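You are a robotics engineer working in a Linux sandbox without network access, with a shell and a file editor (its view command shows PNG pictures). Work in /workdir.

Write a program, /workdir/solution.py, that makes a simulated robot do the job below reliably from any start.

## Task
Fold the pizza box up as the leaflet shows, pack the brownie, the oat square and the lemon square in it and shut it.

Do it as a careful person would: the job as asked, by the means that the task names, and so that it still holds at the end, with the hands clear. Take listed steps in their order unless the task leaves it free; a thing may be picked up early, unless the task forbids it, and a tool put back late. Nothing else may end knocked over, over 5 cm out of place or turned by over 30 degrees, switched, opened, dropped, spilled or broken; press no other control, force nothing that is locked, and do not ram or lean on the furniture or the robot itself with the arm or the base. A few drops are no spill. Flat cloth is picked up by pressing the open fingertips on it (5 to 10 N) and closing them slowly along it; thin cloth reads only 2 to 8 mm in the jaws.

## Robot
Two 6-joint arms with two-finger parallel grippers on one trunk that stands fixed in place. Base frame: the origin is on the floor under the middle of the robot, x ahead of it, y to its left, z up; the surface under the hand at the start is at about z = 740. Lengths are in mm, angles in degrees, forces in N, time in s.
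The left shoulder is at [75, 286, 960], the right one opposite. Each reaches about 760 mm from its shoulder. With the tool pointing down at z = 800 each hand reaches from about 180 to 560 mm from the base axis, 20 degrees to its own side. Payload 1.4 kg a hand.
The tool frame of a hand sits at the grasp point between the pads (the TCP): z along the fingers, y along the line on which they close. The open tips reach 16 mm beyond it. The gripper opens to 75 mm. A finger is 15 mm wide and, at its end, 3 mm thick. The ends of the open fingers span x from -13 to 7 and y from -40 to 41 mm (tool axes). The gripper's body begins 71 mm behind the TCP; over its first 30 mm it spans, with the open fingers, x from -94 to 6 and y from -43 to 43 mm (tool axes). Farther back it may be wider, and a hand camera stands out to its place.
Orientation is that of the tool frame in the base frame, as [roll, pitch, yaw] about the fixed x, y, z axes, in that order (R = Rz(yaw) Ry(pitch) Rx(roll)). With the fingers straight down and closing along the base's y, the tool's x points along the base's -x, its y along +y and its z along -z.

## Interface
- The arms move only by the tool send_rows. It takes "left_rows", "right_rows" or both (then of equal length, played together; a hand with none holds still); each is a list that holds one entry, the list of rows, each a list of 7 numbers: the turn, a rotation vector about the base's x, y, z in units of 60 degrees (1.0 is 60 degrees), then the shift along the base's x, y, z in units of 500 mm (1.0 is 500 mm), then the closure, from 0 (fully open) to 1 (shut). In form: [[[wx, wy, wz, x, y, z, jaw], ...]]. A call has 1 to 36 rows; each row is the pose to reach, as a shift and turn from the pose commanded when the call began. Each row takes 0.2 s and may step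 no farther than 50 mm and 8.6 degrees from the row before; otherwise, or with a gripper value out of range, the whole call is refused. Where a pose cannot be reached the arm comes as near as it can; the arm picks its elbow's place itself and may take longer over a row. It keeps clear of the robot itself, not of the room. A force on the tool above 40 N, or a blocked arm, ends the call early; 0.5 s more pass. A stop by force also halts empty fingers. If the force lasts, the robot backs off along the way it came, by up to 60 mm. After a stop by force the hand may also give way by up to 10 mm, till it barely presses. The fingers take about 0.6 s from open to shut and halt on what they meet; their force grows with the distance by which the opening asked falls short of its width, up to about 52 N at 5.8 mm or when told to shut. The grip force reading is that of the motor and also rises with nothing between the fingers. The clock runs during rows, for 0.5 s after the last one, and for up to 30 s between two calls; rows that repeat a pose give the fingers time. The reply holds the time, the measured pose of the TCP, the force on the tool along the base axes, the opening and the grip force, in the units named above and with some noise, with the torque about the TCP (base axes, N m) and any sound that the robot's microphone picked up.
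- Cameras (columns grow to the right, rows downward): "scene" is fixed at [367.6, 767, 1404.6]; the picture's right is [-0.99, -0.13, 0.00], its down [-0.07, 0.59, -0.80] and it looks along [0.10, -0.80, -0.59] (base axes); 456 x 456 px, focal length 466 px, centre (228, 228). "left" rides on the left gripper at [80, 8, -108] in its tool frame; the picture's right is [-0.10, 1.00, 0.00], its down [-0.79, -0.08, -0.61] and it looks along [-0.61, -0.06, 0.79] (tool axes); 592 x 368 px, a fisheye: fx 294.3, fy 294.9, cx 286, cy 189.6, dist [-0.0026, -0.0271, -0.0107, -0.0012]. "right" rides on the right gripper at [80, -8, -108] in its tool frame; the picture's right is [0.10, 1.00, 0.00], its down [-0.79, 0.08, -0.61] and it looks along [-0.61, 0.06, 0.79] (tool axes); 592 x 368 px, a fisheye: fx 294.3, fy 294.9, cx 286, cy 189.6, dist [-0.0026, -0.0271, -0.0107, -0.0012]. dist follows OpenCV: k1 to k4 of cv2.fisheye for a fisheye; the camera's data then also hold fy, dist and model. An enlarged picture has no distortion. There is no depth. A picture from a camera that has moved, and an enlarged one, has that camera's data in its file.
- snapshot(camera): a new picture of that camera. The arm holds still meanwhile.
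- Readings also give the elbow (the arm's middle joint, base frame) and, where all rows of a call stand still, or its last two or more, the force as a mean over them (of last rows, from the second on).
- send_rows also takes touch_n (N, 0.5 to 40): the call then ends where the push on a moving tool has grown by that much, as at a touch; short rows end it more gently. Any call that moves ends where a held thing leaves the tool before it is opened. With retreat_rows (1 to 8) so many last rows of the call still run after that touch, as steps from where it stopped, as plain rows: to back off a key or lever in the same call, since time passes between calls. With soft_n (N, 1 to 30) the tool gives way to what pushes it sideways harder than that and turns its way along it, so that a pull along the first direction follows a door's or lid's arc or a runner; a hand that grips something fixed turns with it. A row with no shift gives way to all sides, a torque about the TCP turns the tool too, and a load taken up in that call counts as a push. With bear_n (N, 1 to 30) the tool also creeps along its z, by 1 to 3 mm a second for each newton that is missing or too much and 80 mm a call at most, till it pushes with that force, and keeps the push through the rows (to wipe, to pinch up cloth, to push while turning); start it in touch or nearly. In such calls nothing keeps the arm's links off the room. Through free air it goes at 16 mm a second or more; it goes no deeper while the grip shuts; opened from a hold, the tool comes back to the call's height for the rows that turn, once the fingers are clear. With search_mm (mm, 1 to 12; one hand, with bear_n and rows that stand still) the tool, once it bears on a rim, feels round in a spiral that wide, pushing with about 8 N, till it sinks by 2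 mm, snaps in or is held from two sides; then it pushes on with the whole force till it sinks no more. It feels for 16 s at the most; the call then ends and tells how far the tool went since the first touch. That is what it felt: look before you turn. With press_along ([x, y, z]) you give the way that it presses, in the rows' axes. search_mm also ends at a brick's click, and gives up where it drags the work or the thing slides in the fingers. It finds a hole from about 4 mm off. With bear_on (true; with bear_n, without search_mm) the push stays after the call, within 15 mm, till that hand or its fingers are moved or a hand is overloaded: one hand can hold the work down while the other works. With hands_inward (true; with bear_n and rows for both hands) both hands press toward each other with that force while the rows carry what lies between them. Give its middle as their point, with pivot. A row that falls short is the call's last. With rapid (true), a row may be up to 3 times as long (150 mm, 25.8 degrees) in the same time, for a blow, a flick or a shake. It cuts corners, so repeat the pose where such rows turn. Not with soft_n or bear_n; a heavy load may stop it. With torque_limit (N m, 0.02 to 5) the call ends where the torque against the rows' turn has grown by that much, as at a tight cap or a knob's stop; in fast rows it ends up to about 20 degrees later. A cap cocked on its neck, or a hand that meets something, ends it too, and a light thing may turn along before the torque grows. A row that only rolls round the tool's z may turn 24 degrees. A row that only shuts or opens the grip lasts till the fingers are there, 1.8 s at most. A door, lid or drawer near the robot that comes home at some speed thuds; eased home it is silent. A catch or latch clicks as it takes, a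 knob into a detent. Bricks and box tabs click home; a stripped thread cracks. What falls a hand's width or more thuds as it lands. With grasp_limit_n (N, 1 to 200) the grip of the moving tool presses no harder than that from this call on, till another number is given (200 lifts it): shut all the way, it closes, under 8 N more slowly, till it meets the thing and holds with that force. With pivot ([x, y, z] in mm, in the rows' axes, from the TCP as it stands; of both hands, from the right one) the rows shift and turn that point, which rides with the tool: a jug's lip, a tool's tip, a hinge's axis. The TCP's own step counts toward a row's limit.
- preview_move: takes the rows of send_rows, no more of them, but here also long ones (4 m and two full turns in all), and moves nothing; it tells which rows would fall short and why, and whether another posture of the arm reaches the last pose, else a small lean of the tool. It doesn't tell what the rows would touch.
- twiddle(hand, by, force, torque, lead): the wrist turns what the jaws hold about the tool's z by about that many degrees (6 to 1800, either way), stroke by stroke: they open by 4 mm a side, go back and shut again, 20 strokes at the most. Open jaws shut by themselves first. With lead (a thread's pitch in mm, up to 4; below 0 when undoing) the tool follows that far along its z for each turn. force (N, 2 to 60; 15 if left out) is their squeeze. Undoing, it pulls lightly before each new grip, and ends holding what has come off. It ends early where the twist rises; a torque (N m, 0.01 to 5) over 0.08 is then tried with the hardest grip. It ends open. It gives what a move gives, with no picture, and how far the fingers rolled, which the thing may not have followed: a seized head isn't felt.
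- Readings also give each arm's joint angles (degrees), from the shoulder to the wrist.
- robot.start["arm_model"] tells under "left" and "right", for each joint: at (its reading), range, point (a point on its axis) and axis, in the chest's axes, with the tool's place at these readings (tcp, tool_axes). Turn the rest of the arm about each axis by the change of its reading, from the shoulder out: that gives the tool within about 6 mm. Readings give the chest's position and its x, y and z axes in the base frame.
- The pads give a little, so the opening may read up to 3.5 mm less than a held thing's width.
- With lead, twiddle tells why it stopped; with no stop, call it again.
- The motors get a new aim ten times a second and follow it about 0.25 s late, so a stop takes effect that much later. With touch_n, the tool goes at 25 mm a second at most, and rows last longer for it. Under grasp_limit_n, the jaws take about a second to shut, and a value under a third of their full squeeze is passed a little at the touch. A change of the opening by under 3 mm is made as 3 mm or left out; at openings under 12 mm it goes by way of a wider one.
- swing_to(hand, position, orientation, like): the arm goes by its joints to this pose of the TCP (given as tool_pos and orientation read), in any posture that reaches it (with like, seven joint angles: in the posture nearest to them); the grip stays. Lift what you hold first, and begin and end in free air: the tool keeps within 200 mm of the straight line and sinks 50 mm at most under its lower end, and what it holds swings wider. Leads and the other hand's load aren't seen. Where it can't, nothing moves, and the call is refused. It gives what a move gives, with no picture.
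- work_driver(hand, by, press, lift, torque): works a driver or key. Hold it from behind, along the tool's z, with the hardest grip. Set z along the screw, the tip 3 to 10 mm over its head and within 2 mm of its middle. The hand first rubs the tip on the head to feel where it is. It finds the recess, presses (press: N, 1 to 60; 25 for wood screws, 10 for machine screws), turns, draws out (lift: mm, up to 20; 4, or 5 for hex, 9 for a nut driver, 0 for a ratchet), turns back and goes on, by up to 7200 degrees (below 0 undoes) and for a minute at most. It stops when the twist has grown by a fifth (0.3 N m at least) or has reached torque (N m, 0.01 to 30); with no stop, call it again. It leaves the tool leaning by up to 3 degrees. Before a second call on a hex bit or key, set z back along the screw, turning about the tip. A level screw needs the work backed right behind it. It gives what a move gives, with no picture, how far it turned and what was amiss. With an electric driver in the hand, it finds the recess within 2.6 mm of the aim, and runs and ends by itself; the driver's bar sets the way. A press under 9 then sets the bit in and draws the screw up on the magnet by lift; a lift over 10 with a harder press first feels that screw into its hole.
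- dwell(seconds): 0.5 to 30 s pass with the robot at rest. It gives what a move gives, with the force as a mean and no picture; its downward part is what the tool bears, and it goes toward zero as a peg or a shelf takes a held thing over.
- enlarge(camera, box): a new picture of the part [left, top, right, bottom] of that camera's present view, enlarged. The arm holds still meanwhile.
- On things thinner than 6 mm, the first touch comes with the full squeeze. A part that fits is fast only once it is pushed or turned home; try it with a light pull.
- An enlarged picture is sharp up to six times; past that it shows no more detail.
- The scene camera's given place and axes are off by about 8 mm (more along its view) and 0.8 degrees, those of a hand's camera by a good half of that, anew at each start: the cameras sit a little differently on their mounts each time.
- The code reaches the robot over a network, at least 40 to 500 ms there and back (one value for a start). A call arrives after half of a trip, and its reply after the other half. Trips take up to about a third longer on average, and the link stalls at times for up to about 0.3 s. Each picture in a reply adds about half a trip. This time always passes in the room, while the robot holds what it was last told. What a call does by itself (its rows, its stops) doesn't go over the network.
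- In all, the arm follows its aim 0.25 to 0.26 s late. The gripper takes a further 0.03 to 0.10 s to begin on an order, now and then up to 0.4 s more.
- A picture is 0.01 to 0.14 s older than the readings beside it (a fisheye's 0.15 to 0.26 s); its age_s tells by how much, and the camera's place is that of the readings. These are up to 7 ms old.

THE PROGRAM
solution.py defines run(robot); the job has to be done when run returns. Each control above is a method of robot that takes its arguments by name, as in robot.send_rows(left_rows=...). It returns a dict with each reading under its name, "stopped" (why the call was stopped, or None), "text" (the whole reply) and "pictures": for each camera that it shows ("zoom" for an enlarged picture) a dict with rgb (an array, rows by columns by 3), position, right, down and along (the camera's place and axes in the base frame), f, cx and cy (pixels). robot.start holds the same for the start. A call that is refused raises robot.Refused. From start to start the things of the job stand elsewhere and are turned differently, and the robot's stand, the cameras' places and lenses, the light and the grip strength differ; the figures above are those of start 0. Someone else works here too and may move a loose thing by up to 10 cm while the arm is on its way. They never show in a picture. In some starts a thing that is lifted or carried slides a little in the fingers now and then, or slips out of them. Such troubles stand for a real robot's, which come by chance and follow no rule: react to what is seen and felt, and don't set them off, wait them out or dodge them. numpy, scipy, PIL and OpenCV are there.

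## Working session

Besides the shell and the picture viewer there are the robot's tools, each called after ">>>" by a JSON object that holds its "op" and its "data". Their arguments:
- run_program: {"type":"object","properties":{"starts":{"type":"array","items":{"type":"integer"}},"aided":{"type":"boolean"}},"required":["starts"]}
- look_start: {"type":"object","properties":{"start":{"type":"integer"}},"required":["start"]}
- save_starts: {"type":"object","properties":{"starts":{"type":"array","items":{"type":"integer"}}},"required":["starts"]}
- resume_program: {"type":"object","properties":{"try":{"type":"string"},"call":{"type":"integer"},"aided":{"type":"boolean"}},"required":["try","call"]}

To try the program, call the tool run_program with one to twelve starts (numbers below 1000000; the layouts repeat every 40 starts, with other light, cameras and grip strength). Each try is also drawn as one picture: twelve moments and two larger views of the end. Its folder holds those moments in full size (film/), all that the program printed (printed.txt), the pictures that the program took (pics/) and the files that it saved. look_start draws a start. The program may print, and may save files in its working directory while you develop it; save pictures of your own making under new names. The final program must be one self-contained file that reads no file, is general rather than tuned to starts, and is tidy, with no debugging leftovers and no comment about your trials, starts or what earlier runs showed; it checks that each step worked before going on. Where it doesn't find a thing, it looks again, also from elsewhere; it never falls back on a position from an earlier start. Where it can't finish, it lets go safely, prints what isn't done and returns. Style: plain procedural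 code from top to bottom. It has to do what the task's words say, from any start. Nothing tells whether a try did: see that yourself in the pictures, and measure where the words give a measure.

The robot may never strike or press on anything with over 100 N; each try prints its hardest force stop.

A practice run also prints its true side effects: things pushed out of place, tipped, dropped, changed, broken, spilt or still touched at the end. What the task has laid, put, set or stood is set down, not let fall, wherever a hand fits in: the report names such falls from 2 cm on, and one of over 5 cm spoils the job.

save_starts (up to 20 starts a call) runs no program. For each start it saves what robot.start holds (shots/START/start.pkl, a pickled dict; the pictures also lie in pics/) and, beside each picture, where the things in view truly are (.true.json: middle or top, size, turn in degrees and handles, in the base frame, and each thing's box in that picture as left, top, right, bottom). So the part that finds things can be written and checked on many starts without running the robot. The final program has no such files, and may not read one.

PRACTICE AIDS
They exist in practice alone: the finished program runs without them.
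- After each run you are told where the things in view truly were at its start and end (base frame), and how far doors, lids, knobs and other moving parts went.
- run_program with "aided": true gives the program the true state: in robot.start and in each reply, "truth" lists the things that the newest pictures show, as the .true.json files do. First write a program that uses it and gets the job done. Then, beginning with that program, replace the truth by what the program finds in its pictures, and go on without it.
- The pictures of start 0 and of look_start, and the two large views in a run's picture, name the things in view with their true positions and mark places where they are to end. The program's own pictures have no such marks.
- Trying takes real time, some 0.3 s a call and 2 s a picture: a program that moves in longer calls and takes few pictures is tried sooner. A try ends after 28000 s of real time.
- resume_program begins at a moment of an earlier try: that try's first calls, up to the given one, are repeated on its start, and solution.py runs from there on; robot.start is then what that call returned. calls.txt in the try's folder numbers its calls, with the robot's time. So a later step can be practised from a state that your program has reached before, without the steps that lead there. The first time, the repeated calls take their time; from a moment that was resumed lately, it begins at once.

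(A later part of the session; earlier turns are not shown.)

```bash
cd /workdir && ls src dev tmp | head -150 && cat src/a_arm.py
```

```text
dev:
ang.py
dry.py
env.py
flatfit.py
k1.py
k2.py
k3.py
k4.py
k5.py
k6.py
k7.py
kin.py
lib0.py
m.py
mk.sh
show.sh
vis0.py

src:
a_arm.py
b_box.py
c_see.py
d_look.py
e_fold.py
z_dev.py

tmp:
a.png
b.png
bd.pkl
cal.py
col.py
flat.pkl
lay.pkl
lay.py
log.pkl
main.py
main_035.py
main_044.py
main_052.py
main_054.py
montage.py
ortho.png
out.txt
scene0.png
scene12.png
scene24.png
src_ctx5
state.pkl
stiff.py
stiff2.py
t1.py
t2.py
t3.py
t4.py
t5.py
t6.py
t7.py
t8.py
t9.py
t_cal.py
"""Fold the pizza box as its leaflet shows, pack the three cakes in it and shut it.

Lengths are in mm, forces in N. The box frame has its origin on the table under the middle of the
box's floor, x across the box and y toward the lid.
"""
import cv2
import numpy as np
from scipy.ndimage import map_coordinates
from scipy.optimize import least_squares
from scipy.spatial import cKDTree
from scipy.spatial.transform import Rotation

HANDS = ('left', 'right')
OTHER = {'left': 'right', 'right': 'left'}
SIGN = {'left': 1, 'right': -1}
TABLE = 740.0
X_AXIS, Y_AXIS, UP = np.eye(3)
DOWN = np.diag([-1.0, 1.0, -1.0])
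S = {}  # what is known just now: the robot, its arms, the box and the room round it


class Setback(Exception):
    """A move or a step did not go as planned."""


class Unfinished(Exception):
    """The job cannot be taken further."""


def sind(a):
    return np.sin(np.radians(a))


def cosd(a):
    return np.cos(np.radians(a))


def norm(v):
    return np.linalg.norm(v, axis=-1)


def rot(w):
    w = np.asarray(w, float)
    return Rotation.from_rotvec(w.reshape(-1, 3)).as_matrix().reshape(w.shape[:-1] + (3, 3))


def turn(axis, degrees):
    return rot(np.radians(np.asarray(degrees, float))[..., None] * axis)


def rotvec(R):
    return Rotation.from_matrix(R.reshape(-1, 3, 3)).as_rotvec().reshape(R.shape[:-1])


def times(R, v):
    return (R @ np.asarray(v, float)[..., None])[..., 0]


def inverse(R):
    return np.swapaxes(R, -1, -2)


# ---------------------------------------------------------------- the arms

Q_ZERO = np.radians([0, 0, 90, 0, 90, 0])
Q_LOW = np.radians([-148, -88, 2, -88, 2, -118])
Q_HIGH = np.radians([173, 118, 175, 88, 178, 118])
JOINTS = np.array([[60, 0, 919.1], [80, 0, 960], [80, 0, 1224], [325, 0, 1284], [399, 0, 1284], [434.3, 0, 1284]])
TCP = np.array([565.3, 0, 1240])
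TOOL = np.array([[0, 0, 1.0], [0, 1, 0], [-1, 0, 0]])
TIP = np.array([0, 0, 14.0])  # the fingertips in the tool frame
MASSES = [(1, 1.24, (80, 0, 1092)), (2, 0.85, (202.5, 0, 1254)), (3, 0.46, (362, 0, 1284)),
          (4, 0.35, (434.3, 0, 1284)), (5, 0.7, (480.3, 0, 1280))]  # link, kg, place
STIFFNESS = np.array([80, 80, 80, 10, 10, 10.0])  # N m per radian
FRICTION = np.radians([0.45, 0.85, 0.55, 0.3, 0.45, 0.45])  # how far the joints trail their command
LASH = np.array([0.185, 0.03, 0.05, 0.05, 0.04, 0.08])  # how far they trail their reading, degrees
# Errors of an arm, as expected and their spread. Rows: the joints' offsets, their bend per N m of weight and their
# play under it (degrees), and the shift and turn of the camera on its mount.
ERRORS = np.array([[0, 0, 0, 0, 0, 0], [0, 0, 0.22, 0, 0, 0], [0, 0, 0, 0.2, 0.05, 0.35], [0, 0, 0, 0, 0, 0]])
ERROR_SPREAD = np.array([[0.7, 0.7, 0.7, 2, 2, 2], [0, 0, 0.03, 0, 0.3, 0], [0, 0, 0, 0.2, 0, 0.3],
                         [3, 3, 4, 0.35, 0.35, 0.35]])


def links(hand, q):
    """Turn and shift of each link, and the point and direction of each joint's axis."""
    s = SIGN[hand]
    axes = np.array([[0, 0, -s], [0, 1, 0], [0, 1, 0], [0, 1, 0], [0, 0, s], [-s, 0, 0]], float)
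    turns = rot((q - Q_ZERO)[..., None] * axes)
    R, t, out = np.eye(3), np.array([0, 300.0 * s, 0]) + 0 * q[..., :3], []
    for i in range(6):
        point = R @ JOINTS[i] + t
        R = R @ turns[..., i, :, :]
        t = point - R @ JOINTS[i]
        out.append((R, t, point, R @ axes[i]))
    return out


def forward(hand, q):
    R, t = links(hand, q)[5][:2]
    return R @ TCP + t, R @ TOOL


def backward(hand, p, R):
    """Joint angles for a tool pose, and their margin to the limits in degrees (below 0: out of reach)."""
    s = SIGN[hand]
    c = p + R @ [-44, 0, -166.3] - [60, 300 * s, 960]
    az = np.arctan2(c[..., 1], c[..., 0])
    ca, sa = np.cos(az)[..., None], np.sin(az)[..., None]
    M = R @ TOOL.T
    m0, m1 = ca * M[..., 0, :] + sa * M[..., 1, :], ca * M[..., 1, :] - sa * M[..., 0, :]
    pitch = (np.arctan2(-M[..., 2, 0], m0[..., 0]) + np.pi / 2) % (2 * np.pi) - np.pi / 2
    r, z = np.hypot(c[..., 0], c[..., 1]) - 20 - 74 * np.cos(pitch), c[..., 2] + 74 * np.sin(pitch)
    d = np.hypot(r, z)
    upper = np.arctan2(r, z) - np.arccos(np.clip((264 ** 2 + d * d - 252.24 ** 2) / (528 * d), -1, 1))
    fore = np.arctan2(r - 264 * np.sin(upper), z - 264 * np.cos(upper)) % (2 * np.pi) - np.radians(76.24)
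    q = np.stack([-s * az, upper, fore - upper + np.pi / 2, pitch - fore,
                  np.pi / 2 + s * np.arcsin(np.clip(m1[..., 0], -1, 1)), -s * np.arctan2(-m1[..., 2], m1[..., 1])], -1)
    return q, np.minimum(np.degrees(np.minimum(q - Q_LOW, Q_HIGH - q)).min(-1), (514 - d) / 2)


def torques(L, point, force):
    """Joint torques (N m) of a force at a point."""
    return np.stack([(np.cross(axis, point - at) * force).sum(-1) for _, _, at, axis in L], -1) / 1000


def weight_torques(hand, q):
    L = links(hand, q)
    return sum(torques(L, L[i][0] @ c + L[i][1], -9.81 * m * UP) * (np.arange(6) <= i) for i, m, c in MASSES)


def misreading(hand, q, lag=0.0, errors=None):
    """True minus read joint angles; `lag` is how far the readings are behind their command."""
    offset, bend, play, _ = S['errors'][hand] if errors is None else errors
    tau = weight_torques(hand, q)
    return np.radians(offset + bend * tau + play * np.tanh(tau / 0.05) - LASH * np.tanh(lag / 0.0026))


def read_joints(hand):
    R = Rotation.from_euler('xyz', S['reply'][hand + '_orientation'], degrees=True).as_matrix()
    return backward(hand, np.array(S['reply'][hand + '_tool_pos']), R)[0]


def true_joints(hand):
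    q = read_joints(hand)
    return q + misreading(hand, q, S[hand]['sent'] - q)


def opening(hand):
    return S['reply'][hand + '_gripper_width']


def take_over(hand, w):
    """Go on from where the arm is read to be."""
    q = read_joints(hand)
    S[hand] = dict(sent=q, aim=q + misreading(hand, q), lead=np.zeros(6), w=w, F=np.zeros(3), off=np.zeros(3))


# ---------------------------------------------------------------- moving

def pose(p, R, w=None, off=TIP, F=(0, 0, 0), n=0):
    """A waypoint: the tool's point `off` is at p and pushes with F; the jaws are w apart; n rows lead there."""
    return dict(p=np.array(p, float), R=R, w=w, off=np.array(off, float), F=np.array(F, float), n=n)


def on_box(way):
    c, R = S['place']
    return [dict(k, p=c + R @ k['p'], R=R @ k['R'], F=R @ k['F']) for k in way]


def tool_poses(way):
    return np.array([k['p'] - k['R'] @ k['off'] for k in way]), np.array([k['R'] for k in way])


def send(jobs, **options):
    """Play rows of joint targets and openings, for one hand or both."""
    parts = 0
    for hand, rows in jobs.items():
        Q = np.vstack([S[hand]['sent'], rows[:, :6]])
        p, R = forward(hand, Q)
        parts = np.max([parts + 0 * rows[:, 0], norm(np.diff(p, axis=0)) / 44,
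                        np.degrees(norm(rotvec(R[1:] @ inverse(R[:-1])))) / 7.8,
                        np.degrees(abs(np.diff(Q, axis=0))).max(1) / (5.5 if norm(S[hand]['F']) > 6 else 11)], 0)
    steps = np.concatenate([i + np.arange(1, m + 1) / m for i, m in enumerate(parts.astype(int) + 1)])
    fine = {hand: np.array([np.interp(steps, range(len(rows) + 1), np.r_[first, column]) for first, column
                            in zip(S[hand]['sent'], rows.T)] + [rows[np.ceil(steps - 1e-6).astype(int) - 1, 6]]).T
            for hand, rows in jobs.items()}
    for first in range(0, len(steps), 36):
        for hand in jobs:
            chunk = fine[hand][first:first + 36]
            (p0, R0), (p, R) = forward(hand, S[hand]['sent']), forward(hand, chunk[:, :6])
            table = np.c_[np.degrees(rotvec(R @ R0.T)) / 60, (p - p0) / 500, np.clip(1 - chunk[:, 6] / 75, 0, 1)]
            options[hand + '_rows'] = [table.tolist()]
            S[hand].update(sent=chunk[-1, :6], w=chunk[-1, 6])
        S['reply'] = reply = S['robot'].send_rows(**options)
        if reply['stopped'] or 'out of reach' in reply['text']:
            for hand in jobs:
                take_over(hand, 0 if S[hand]['w'] == 0 else opening(hand))
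                S[hand]['adrift'] = True
            raise Setback(reply['stopped'] or 'an arm fell short')


def follow(jobs, wait=0, **options):
    """Take the arms through true joint angles, allowing for misreading and friction."""
    rows = {}
    for hand, (Q, W, push) in jobs.items():
        arm, lead = S[hand], []
        for step in np.diff(np.vstack([arm['aim'], Q]), axis=0):
            arm['lead'] = np.clip(arm['lead'] + 3 * step, -FRICTION, FRICTION)
            lead.append(arm['lead'])
        aims = np.c_[np.clip(Q - misreading(hand, Q) + lead + push, Q_LOW + 0.02, Q_HIGH - 0.02), W]
        rows[hand], arm['aim'] = np.vstack([aims] + [aims[-1]] * wait), Q[-1]
    send(rows, **options)


def overshoot(hand, Q, point, force):
    """How far the soft joints must be aimed beyond Q to push with that force."""
    push = torques(links(hand, Q), point, force) / STIFFNESS
    return push * np.minimum(1, 86 / (norm(forward(hand, Q + push)[0] - forward(hand, Q)[0]) + 1e-9))[..., None]


def straight(hand, way, step, swing):
    """Joint angles, openings and pushes that lead straight from waypoint to waypoint."""
    arm, rows = S[hand], []
    (p, R), w, F, off = forward(hand, arm['aim']), arm['w'], arm['F'], arm['off']
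    for k in way:
        start, v = p + R @ k['off'], rotvec(k['R'] @ R.T)
        far = max(norm(k['p'] - start), norm(k['p'] - k['R'] @ k['off'] - p))
        n = k['n'] or int(max(far / step, np.degrees(norm(v)) / swing, norm(k['F'] - F) / 3.5)) + 1
        w = w if k['w'] is None else k['w']
        for t in np.arange(1, n + 1) / n:
            Rt, c = rot(v * t) @ R, start + (k['p'] - start) * t
            rows.append((c - Rt @ k['off'], Rt, w, c + Rt @ (off - k['off']) * (1 - t), F + (k['F'] - F) * t))
        p, R, F, off = rows[-1][0], rows[-1][1], k['F'], k['off']
    P, R, W, touch, forces = (np.array(column) for column in zip(*rows))
    Q, margin = backward(hand, P, R)
    if margin.min() < -1:
        raise Setback('a pose is beyond the %s arm' % hand)
    return Q, W, overshoot(hand, Q, touch, forces)


def move_hands(ways, step=30, swing=6.5, **options):
    follow({hand: straight(hand, way, step, swing) for hand, way in ways.items()}, **options)
    for hand, way in ways.items():
        S[hand].update(F=way[-1]['F'], off=way[-1]['off'])


def move(hand, way, **options):
    move_hands({hand: way}, **options)


def work(hand, way, **options):
    move(hand, on_box(way), **options)


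def fingertips(hand):
    p, R = forward(hand, true_joints(hand))
    return p + R @ TIP


def pushing(hand):
    """The force with which the tool pushes, from how far the joints stay behind their command."""
    q, trust = read_joints(hand), 1 / np.array([0.4, 1.3, 0.8, 0.1, 0.08, 0.08])
    p, R = forward(hand, q)
    J = torques(links(hand, q), p + R @ S[hand]['off'], np.eye(3)).T
    return np.linalg.lstsq(J * trust[:, None], STIFFNESS * (S[hand]['sent'] - q) * trust, rcond=None)[0]
```

```bash
cd /workdir && cat src/b_box.py
```

```text
# ---------------------------------------------------------------- the box

def mirrored(half):
    return half + [(-x, y) for x, y in half[::-1]]


def flipped(s, outline):
    return [(s * x, y) for x, y in outline]


# Each panel: its parent, a point of its crease, the way out from there and its outline, all as it lies flat.
PANELS = {'floor': (None, (0, 0), (0, 1), mirrored([(76.5, 81.6), (76.5, -81.6)])),
          'front wall': ('floor', (0, -81.6), (0, -1), mirrored([(76.3, -81.6), (76.3, -128.6)])),
          'wall top': ('front wall', (0, -128.6), (0, -1), mirrored([(72.4, -128.6), (72, -135.3)])),
          'inner wall': ('wall top', (0, -135.3), (0, -1), mirrored([(72, -135.3), (69.6, -178.4)])),
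          'back wall': ('floor', (0, 81.6), (0, 1), mirrored([(75.5, 128.9), (75.5, 81.6)])),
          'lid': ('back wall', (0, 128.9), (0, 1), mirrored([(72, 280.4), (72, 128.9)])),
          'lid flap': ('lid', (0, 280.4), (0, 1), mirrored([(54.8, 318.5), (66.4, 280.4)]))}
LATCHED = {'front wall': 89.4, 'wall top': 87.6, 'inner wall': 92.5, 'left side': 89.5, 'right side': 89.5,
           'left front ear': 90, 'right front ear': 90}  # the angles that the tabs in their slots fix
SIDE = {-1: 'left', 1: 'right'}
for s, name in SIDE.items():
    PANELS[name + ' side'] = ('floor', (76.5 * s, 0), (s, 0), flipped(
        s, [(76.5, 78.25), (121.9, 78.25), (121.9, -78.25), (76.5, -78.25)]))
    PANELS[name + ' front ear'] = (name + ' side', (0, -78.25), (0, -1), flipped(
        s, [(78.6, -78.25), (119.9, -78.25), (119.8, -117.2), (109.6, -136.9), (78.6, -136.9)]))
    PANELS[name + ' back ear'] = (name + ' side', (0, 78.25), (0, 1), flipped(
        s, [(78.7, 78.25), (78.7, 131.9), (110.5, 131.9), (120, 112.4), (120, 78.25)]))
    PANELS[name + ' lid wing'] = ('lid', (72 * s, 0), (s, 0), flipped(
        s, [(72, 273), (109.7, 258.1), (109.8, 176.7), (102.6, 162.3), (94.8, 150), (86.9, 141.1), (79, 135.9),
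            (72, 134.2)]))


def panel_frames(angles):
    """Turn and shift that take each panel from flat to its place in the box frame."""
    frames = {}
    for name, (parent, crease, out, _) in PANELS.items():
        R0, t0 = frames[parent] if parent else (np.eye(3), np.zeros(3))
        crease, R = np.array([*crease, 1.5]), turn(np.array([out[1], -out[0], 0.0]), angles.get(name, 0))
        frames[name] = (R0 @ R, t0 + R0 @ (crease - R @ crease))
    return frames


def spread(outline, step=8):
    """Points all over a panel."""
    P = np.array(outline, 'f4')
    grid = np.mgrid[P[:, 0].min():P[:, 0].max():step, P[:, 1].min():P[:, 1].max():step].reshape(2, -1).T
    points = [p for p in grid if cv2.pointPolygonTest(P, (float(p[0]), float(p[1])), False) > 0]
    for a, b in zip(P, np.roll(P, 1, 0)):
        points += list(np.linspace(a, b, int(norm(b - a) / step) + 2))
    return np.c_[points, np.full(len(points), 1.5)]


PANEL_POINTS = {name: spread(panel[3]) for name, panel in PANELS.items()}


def card_points(angles, skip=()):
    return np.vstack([PANEL_POINTS[name] @ R.T + t for name, (R, t) in panel_frames(angles).items() if name not in skip])


def placed(x, y, yaw):
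    return np.array([x, y, TABLE]), turn(UP, yaw)


def yaw_of(R):
    return np.degrees(np.arctan2(R[1, 0], R[0, 0]))


def to_box(p):
    return (p - S['place'][0]) @ S['place'][1]


def from_box(p):
    return np.asarray(p, float) @ S['place'][1].T + S['place'][0]


# ---------------------------------------------------------------- keeping clear

# The arm as balls (x, y, z, radius): a finger and the gripper in the tool frame, the rest on its links.
FINGER = np.array([(0, 2, 8, 6), (-8, 5, -15, 13), (-15, 9, -44, 20), (-50, 10, -50, 15), (-82, 11, -56, 15)], float)
PALM = np.array([(-20, 22, -78, 24), (-68, 22, -78, 24), (-20, -22, -78, 24), (-68, -22, -78, 24), (-44, 0, -105, 32),
                 (-44, 0, -135, 32), (-44, 0, -166, 32), (92, 0, -120, 22), (20, 0, -118, 10), (55, 0, -119, 10)], float)
LIMBS = {3: np.array([(399, 0, 1319, 40), (399, 0, 1349, 44), (325, 0, 1284, 38), (362, 0, 1314, 38)], float),
         2: np.array([(x, 0, 1284, 35) for x in (275, 225, 175, 125, 80)], float),
         1: np.array([(80, 0, z, 40) for z in (1224, 1145, 1066)], float)}
RADII = np.vstack([FINGER, FINGER, PALM, *LIMBS.values()])[:, 3]
CELL, MAP_CORNER, MAP_SHAPE = 4.0, np.array([0, -700.0]), (250, 350)  # the map of the table


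def balls(hand, q, w):
    L = links(hand, q)
    R, p = L[5][0] @ TOOL, L[5][0] @ TCP + L[5][1]
    finger = FINGER[:, :3] + np.asarray(w, float)[..., None, None] * [0, 0.5, 0] + 0 * p[..., None, :]
    tool = np.concatenate([finger, finger * [1, -1, 1], PALM[:, :3] + 0 * p[..., None, :]], -2)
    limbs = [B[:, :3] @ inverse(L[i][0]) + L[i][1][..., None, :] for i, B in LIMBS.items()]
    return np.concatenate([tool @ inverse(R) + p[..., None, :]] + limbs, -2)


def on_map(distances, P):
    cell = np.clip(((P[..., :2] - MAP_CORNER) / CELL + 0.5).astype(int), 0, np.array(MAP_SHAPE) - 1)
    return distances[cell[..., 0], cell[..., 1]]


def off_body(hand, B):
    """Least distance of the balls from the robot's chest and shoulder."""
    d = np.minimum(np.hypot(np.maximum(B[..., 0] - 161, 0), np.maximum(B[..., 2] - 857, 0)),
                   np.hypot(B[..., 0] - 60, B[..., 1] - 300 * SIGN[hand]) - 57)
    return (d - RADII)[..., :-6].min(-1)


def room(hand, B):
    """Least distance of the balls from the robot's body, the table and the things on it."""
    d = B[..., 2] - TABLE - 3
    d[..., [0, 1, 5, 6]] = 999
    for distances, top in S['things']:
        d = np.minimum(d, np.hypot(on_map(distances, B), np.maximum(B[..., 2] - top, 0)))
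    return np.minimum((d - RADII).min(-1), off_body(hand, B))


def off_card(B, angles=None, skip=()):
    """Least distance of the balls from the panels that stand up."""
    P = card_points(angles or S['angles'], skip)
    P = np.vstack([from_box(P[P[:, 2] > 8]), np.zeros(3)])
    return (np.minimum(cKDTree(P).query(B, distance_upper_bound=120)[0], 120) - RADII).min(-1)


def apart(B, other):
    """Least distance of the balls from those of the other arm, in any of its poses."""
    A, C = B.reshape(-1, 3).astype('f4'), other.reshape(-1, 3).astype('f4')
    d = np.sqrt(np.maximum((A * A).sum(1)[:, None] + (C * C).sum(1) - 2 * A @ C.T, 0))
    d -= np.tile(RADII, len(C) // len(RADII)).astype('f4')
    return (d.min(1).reshape(B.shape[:-1]) - RADII).min(-1)


def arm_now(hand):
    """The arm where it is and where it is aimed."""
    return balls(hand, np.array([S[hand]['aim'], S[hand]['sent']]), S[hand]['w'])


def reach(hand, way):
    """Joint angles, their margins and the balls along a way, and the balls where its forces aim the arm."""
    P, R = tool_poses(way)
    Q, margin = backward(hand, P, R)
    W = [k['w'] or 0 for k in way]
    push = overshoot(hand, Q, np.array([k['p'] for k in way]), np.array([k['F'] for k in way]))
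    return Q, margin, balls(hand, Q, W), balls(hand, Q + push, W)


def between(points):
    return np.vstack([np.linspace(a, b, int(np.degrees(abs(b - a).max()) / 3.5) + 2)[1:]
                      for a, b in zip(points[:-1], points[1:])])


def raised(hand, p, R, z):
    """Joint angles at the highest place up to z over a pose that the arm reaches."""
    Q, margin = backward(hand, p + np.linspace(0, max(z - p[2], 0), 9)[:, None] * UP, R + np.zeros((9, 1, 1)))
    return Q[max(np.cumprod(margin > 2).sum() - 1, 0)]


def travel(hand, target, load=0, wait=0):
    """Go to a waypoint in free air by a route that keeps clear of everything; a load hangs that far down."""
    arm, dice = S[hand], np.random.default_rng(0)
    w = arm['w'] if target['w'] is None else target['w']
    start, end = forward(hand, arm['aim']), (target['p'] - target['R'] @ target['off'], target['R'])
    goal, margin = backward(hand, *end)
    if margin < -1:
        raise Setback('a pose is beyond the %s arm' % hand)
    other, best = arm_now(OTHER[hand]), (-np.inf, None)
    for attempt in range(160):
        heights = [0, 860, 900, 950][attempt] + np.zeros(2) if attempt < 4 else dice.uniform(800, 1000, 2)
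        a, b = raised(hand, *start, heights[0]), raised(hand, *end, heights[1])
        middle = (a + b) / 2 + (attempt > 3) * dice.normal(0, [0.3, 0.35, 0.25, 0.3, 0.25, 0.2])
        Q = between([arm['aim'], a, np.clip(middle, Q_LOW + 0.1, Q_HIGH - 0.1), b, goal])
        B = balls(hand, Q, max(w, arm['w']))
        tips = forward(hand, Q)[0][:, 2] - 14 - load - TABLE
        clear = np.min([room(hand, B) * 2, off_card(B - load * UP) * 1.5, apart(B, other) - 5, tips], 0)
        score = clear.min() - min(clear[0], clear[-1], 30)
        if score > best[0]:
            best = (score, Q)
        if score > -3:
            break
    if best[0] < -20:
        raise Setback('no clear way for the %s arm' % hand)
    p, R = forward(hand, np.vstack([arm['aim'], best[1]]))
    cost = np.cumsum(np.maximum(norm(np.diff(p, axis=0)) / 38, np.degrees(norm(rotvec(R[1:] @ inverse(R[:-1])))) / 7.2))
    at = np.linspace(0, cost[-1], int(cost[-1]) + 2)[1:]
    Q = np.array([np.interp(at, np.r_[0, cost], np.r_[first, column]) for first, column in zip(arm['aim'], best[1].T)]).T
    arm['F'], arm['off'] = np.zeros(3), target['off']
    follow({hand: (Q, [w] * len(Q), 0)}, wait=wait)


def park(hand):
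    """Take a hand out of the way, to its own side of the box."""
    y = np.clip(SIGN[hand] * S['place'][0][1] + 310, 330, 560)
    target = pose([250, y * SIGN[hand], 975], turn(UP, SIGN[hand] * (y - 300) / 6) @ DOWN, 75)
    if norm(fingertips(hand) - target['p']) > 60:
        travel(hand, target)


def lift_off(hand, height=70, w=None):
    """Stop pushing and go straight up."""
    p, R = forward(hand, S[hand]['aim'])
    top = forward(hand, raised(hand, p, R, p[2] + height))[0]
    move(hand, [pose(p + R @ TIP, R, w, n=3), pose(top + R @ TIP, R)])


def recover():
    """After a setback: let go, lift clear and make the arms' commands known again."""
    for hand in HANDS:
        for _ in range(3):
            try:
                if fingertips(hand)[2] < 880 or S[hand]['F'].any():
                    lift_off(hand, w=min(opening(hand) + 20, 75))
                if S[hand].pop('adrift', False):
                    p, R = forward(hand, S[hand]['sent'])
                    S['reply'] = S['robot'].swing_to(
                        hand=hand, position=p.tolist(), like=list(S['reply'][hand + '_joint angles']),
                        orientation=Rotation.from_matrix(R).as_euler('xyz', degrees=True).tolist())
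                break
            except (Setback, S['robot'].Refused):
                take_over(hand, opening(hand))
                S[hand]['adrift'] = True


def attempt(action, *arguments):
    """Do something, and tell whether it went through without a setback."""
    try:
        action(*arguments)
        return True
    except (Setback, S['robot'].Refused) as setback:
        print('Setback:', setback)
        recover()
        return False


def merit(hand, way, skip=None, angles=None):
    """How safely the arm goes a way on the box (under 0: not at all), and its balls along it."""
    way = on_box(way)
    margin = backward(hand, *tool_poses(way))[1].min()
    if margin < 0:
        return 4 * margin - 20, None
    _, _, B, aimed = reach(hand, way)
    score = min(4 * margin, 2 * room(hand, B).min(), 2 * off_body(hand, aimed).min() + 10)
    if skip is not None and score > 0:
        score = min(score, 3 * off_card(B, angles, skip).min())
    return score, B


def best_of(plans):
    return max(plans, key=lambda plan: plan[0])
```

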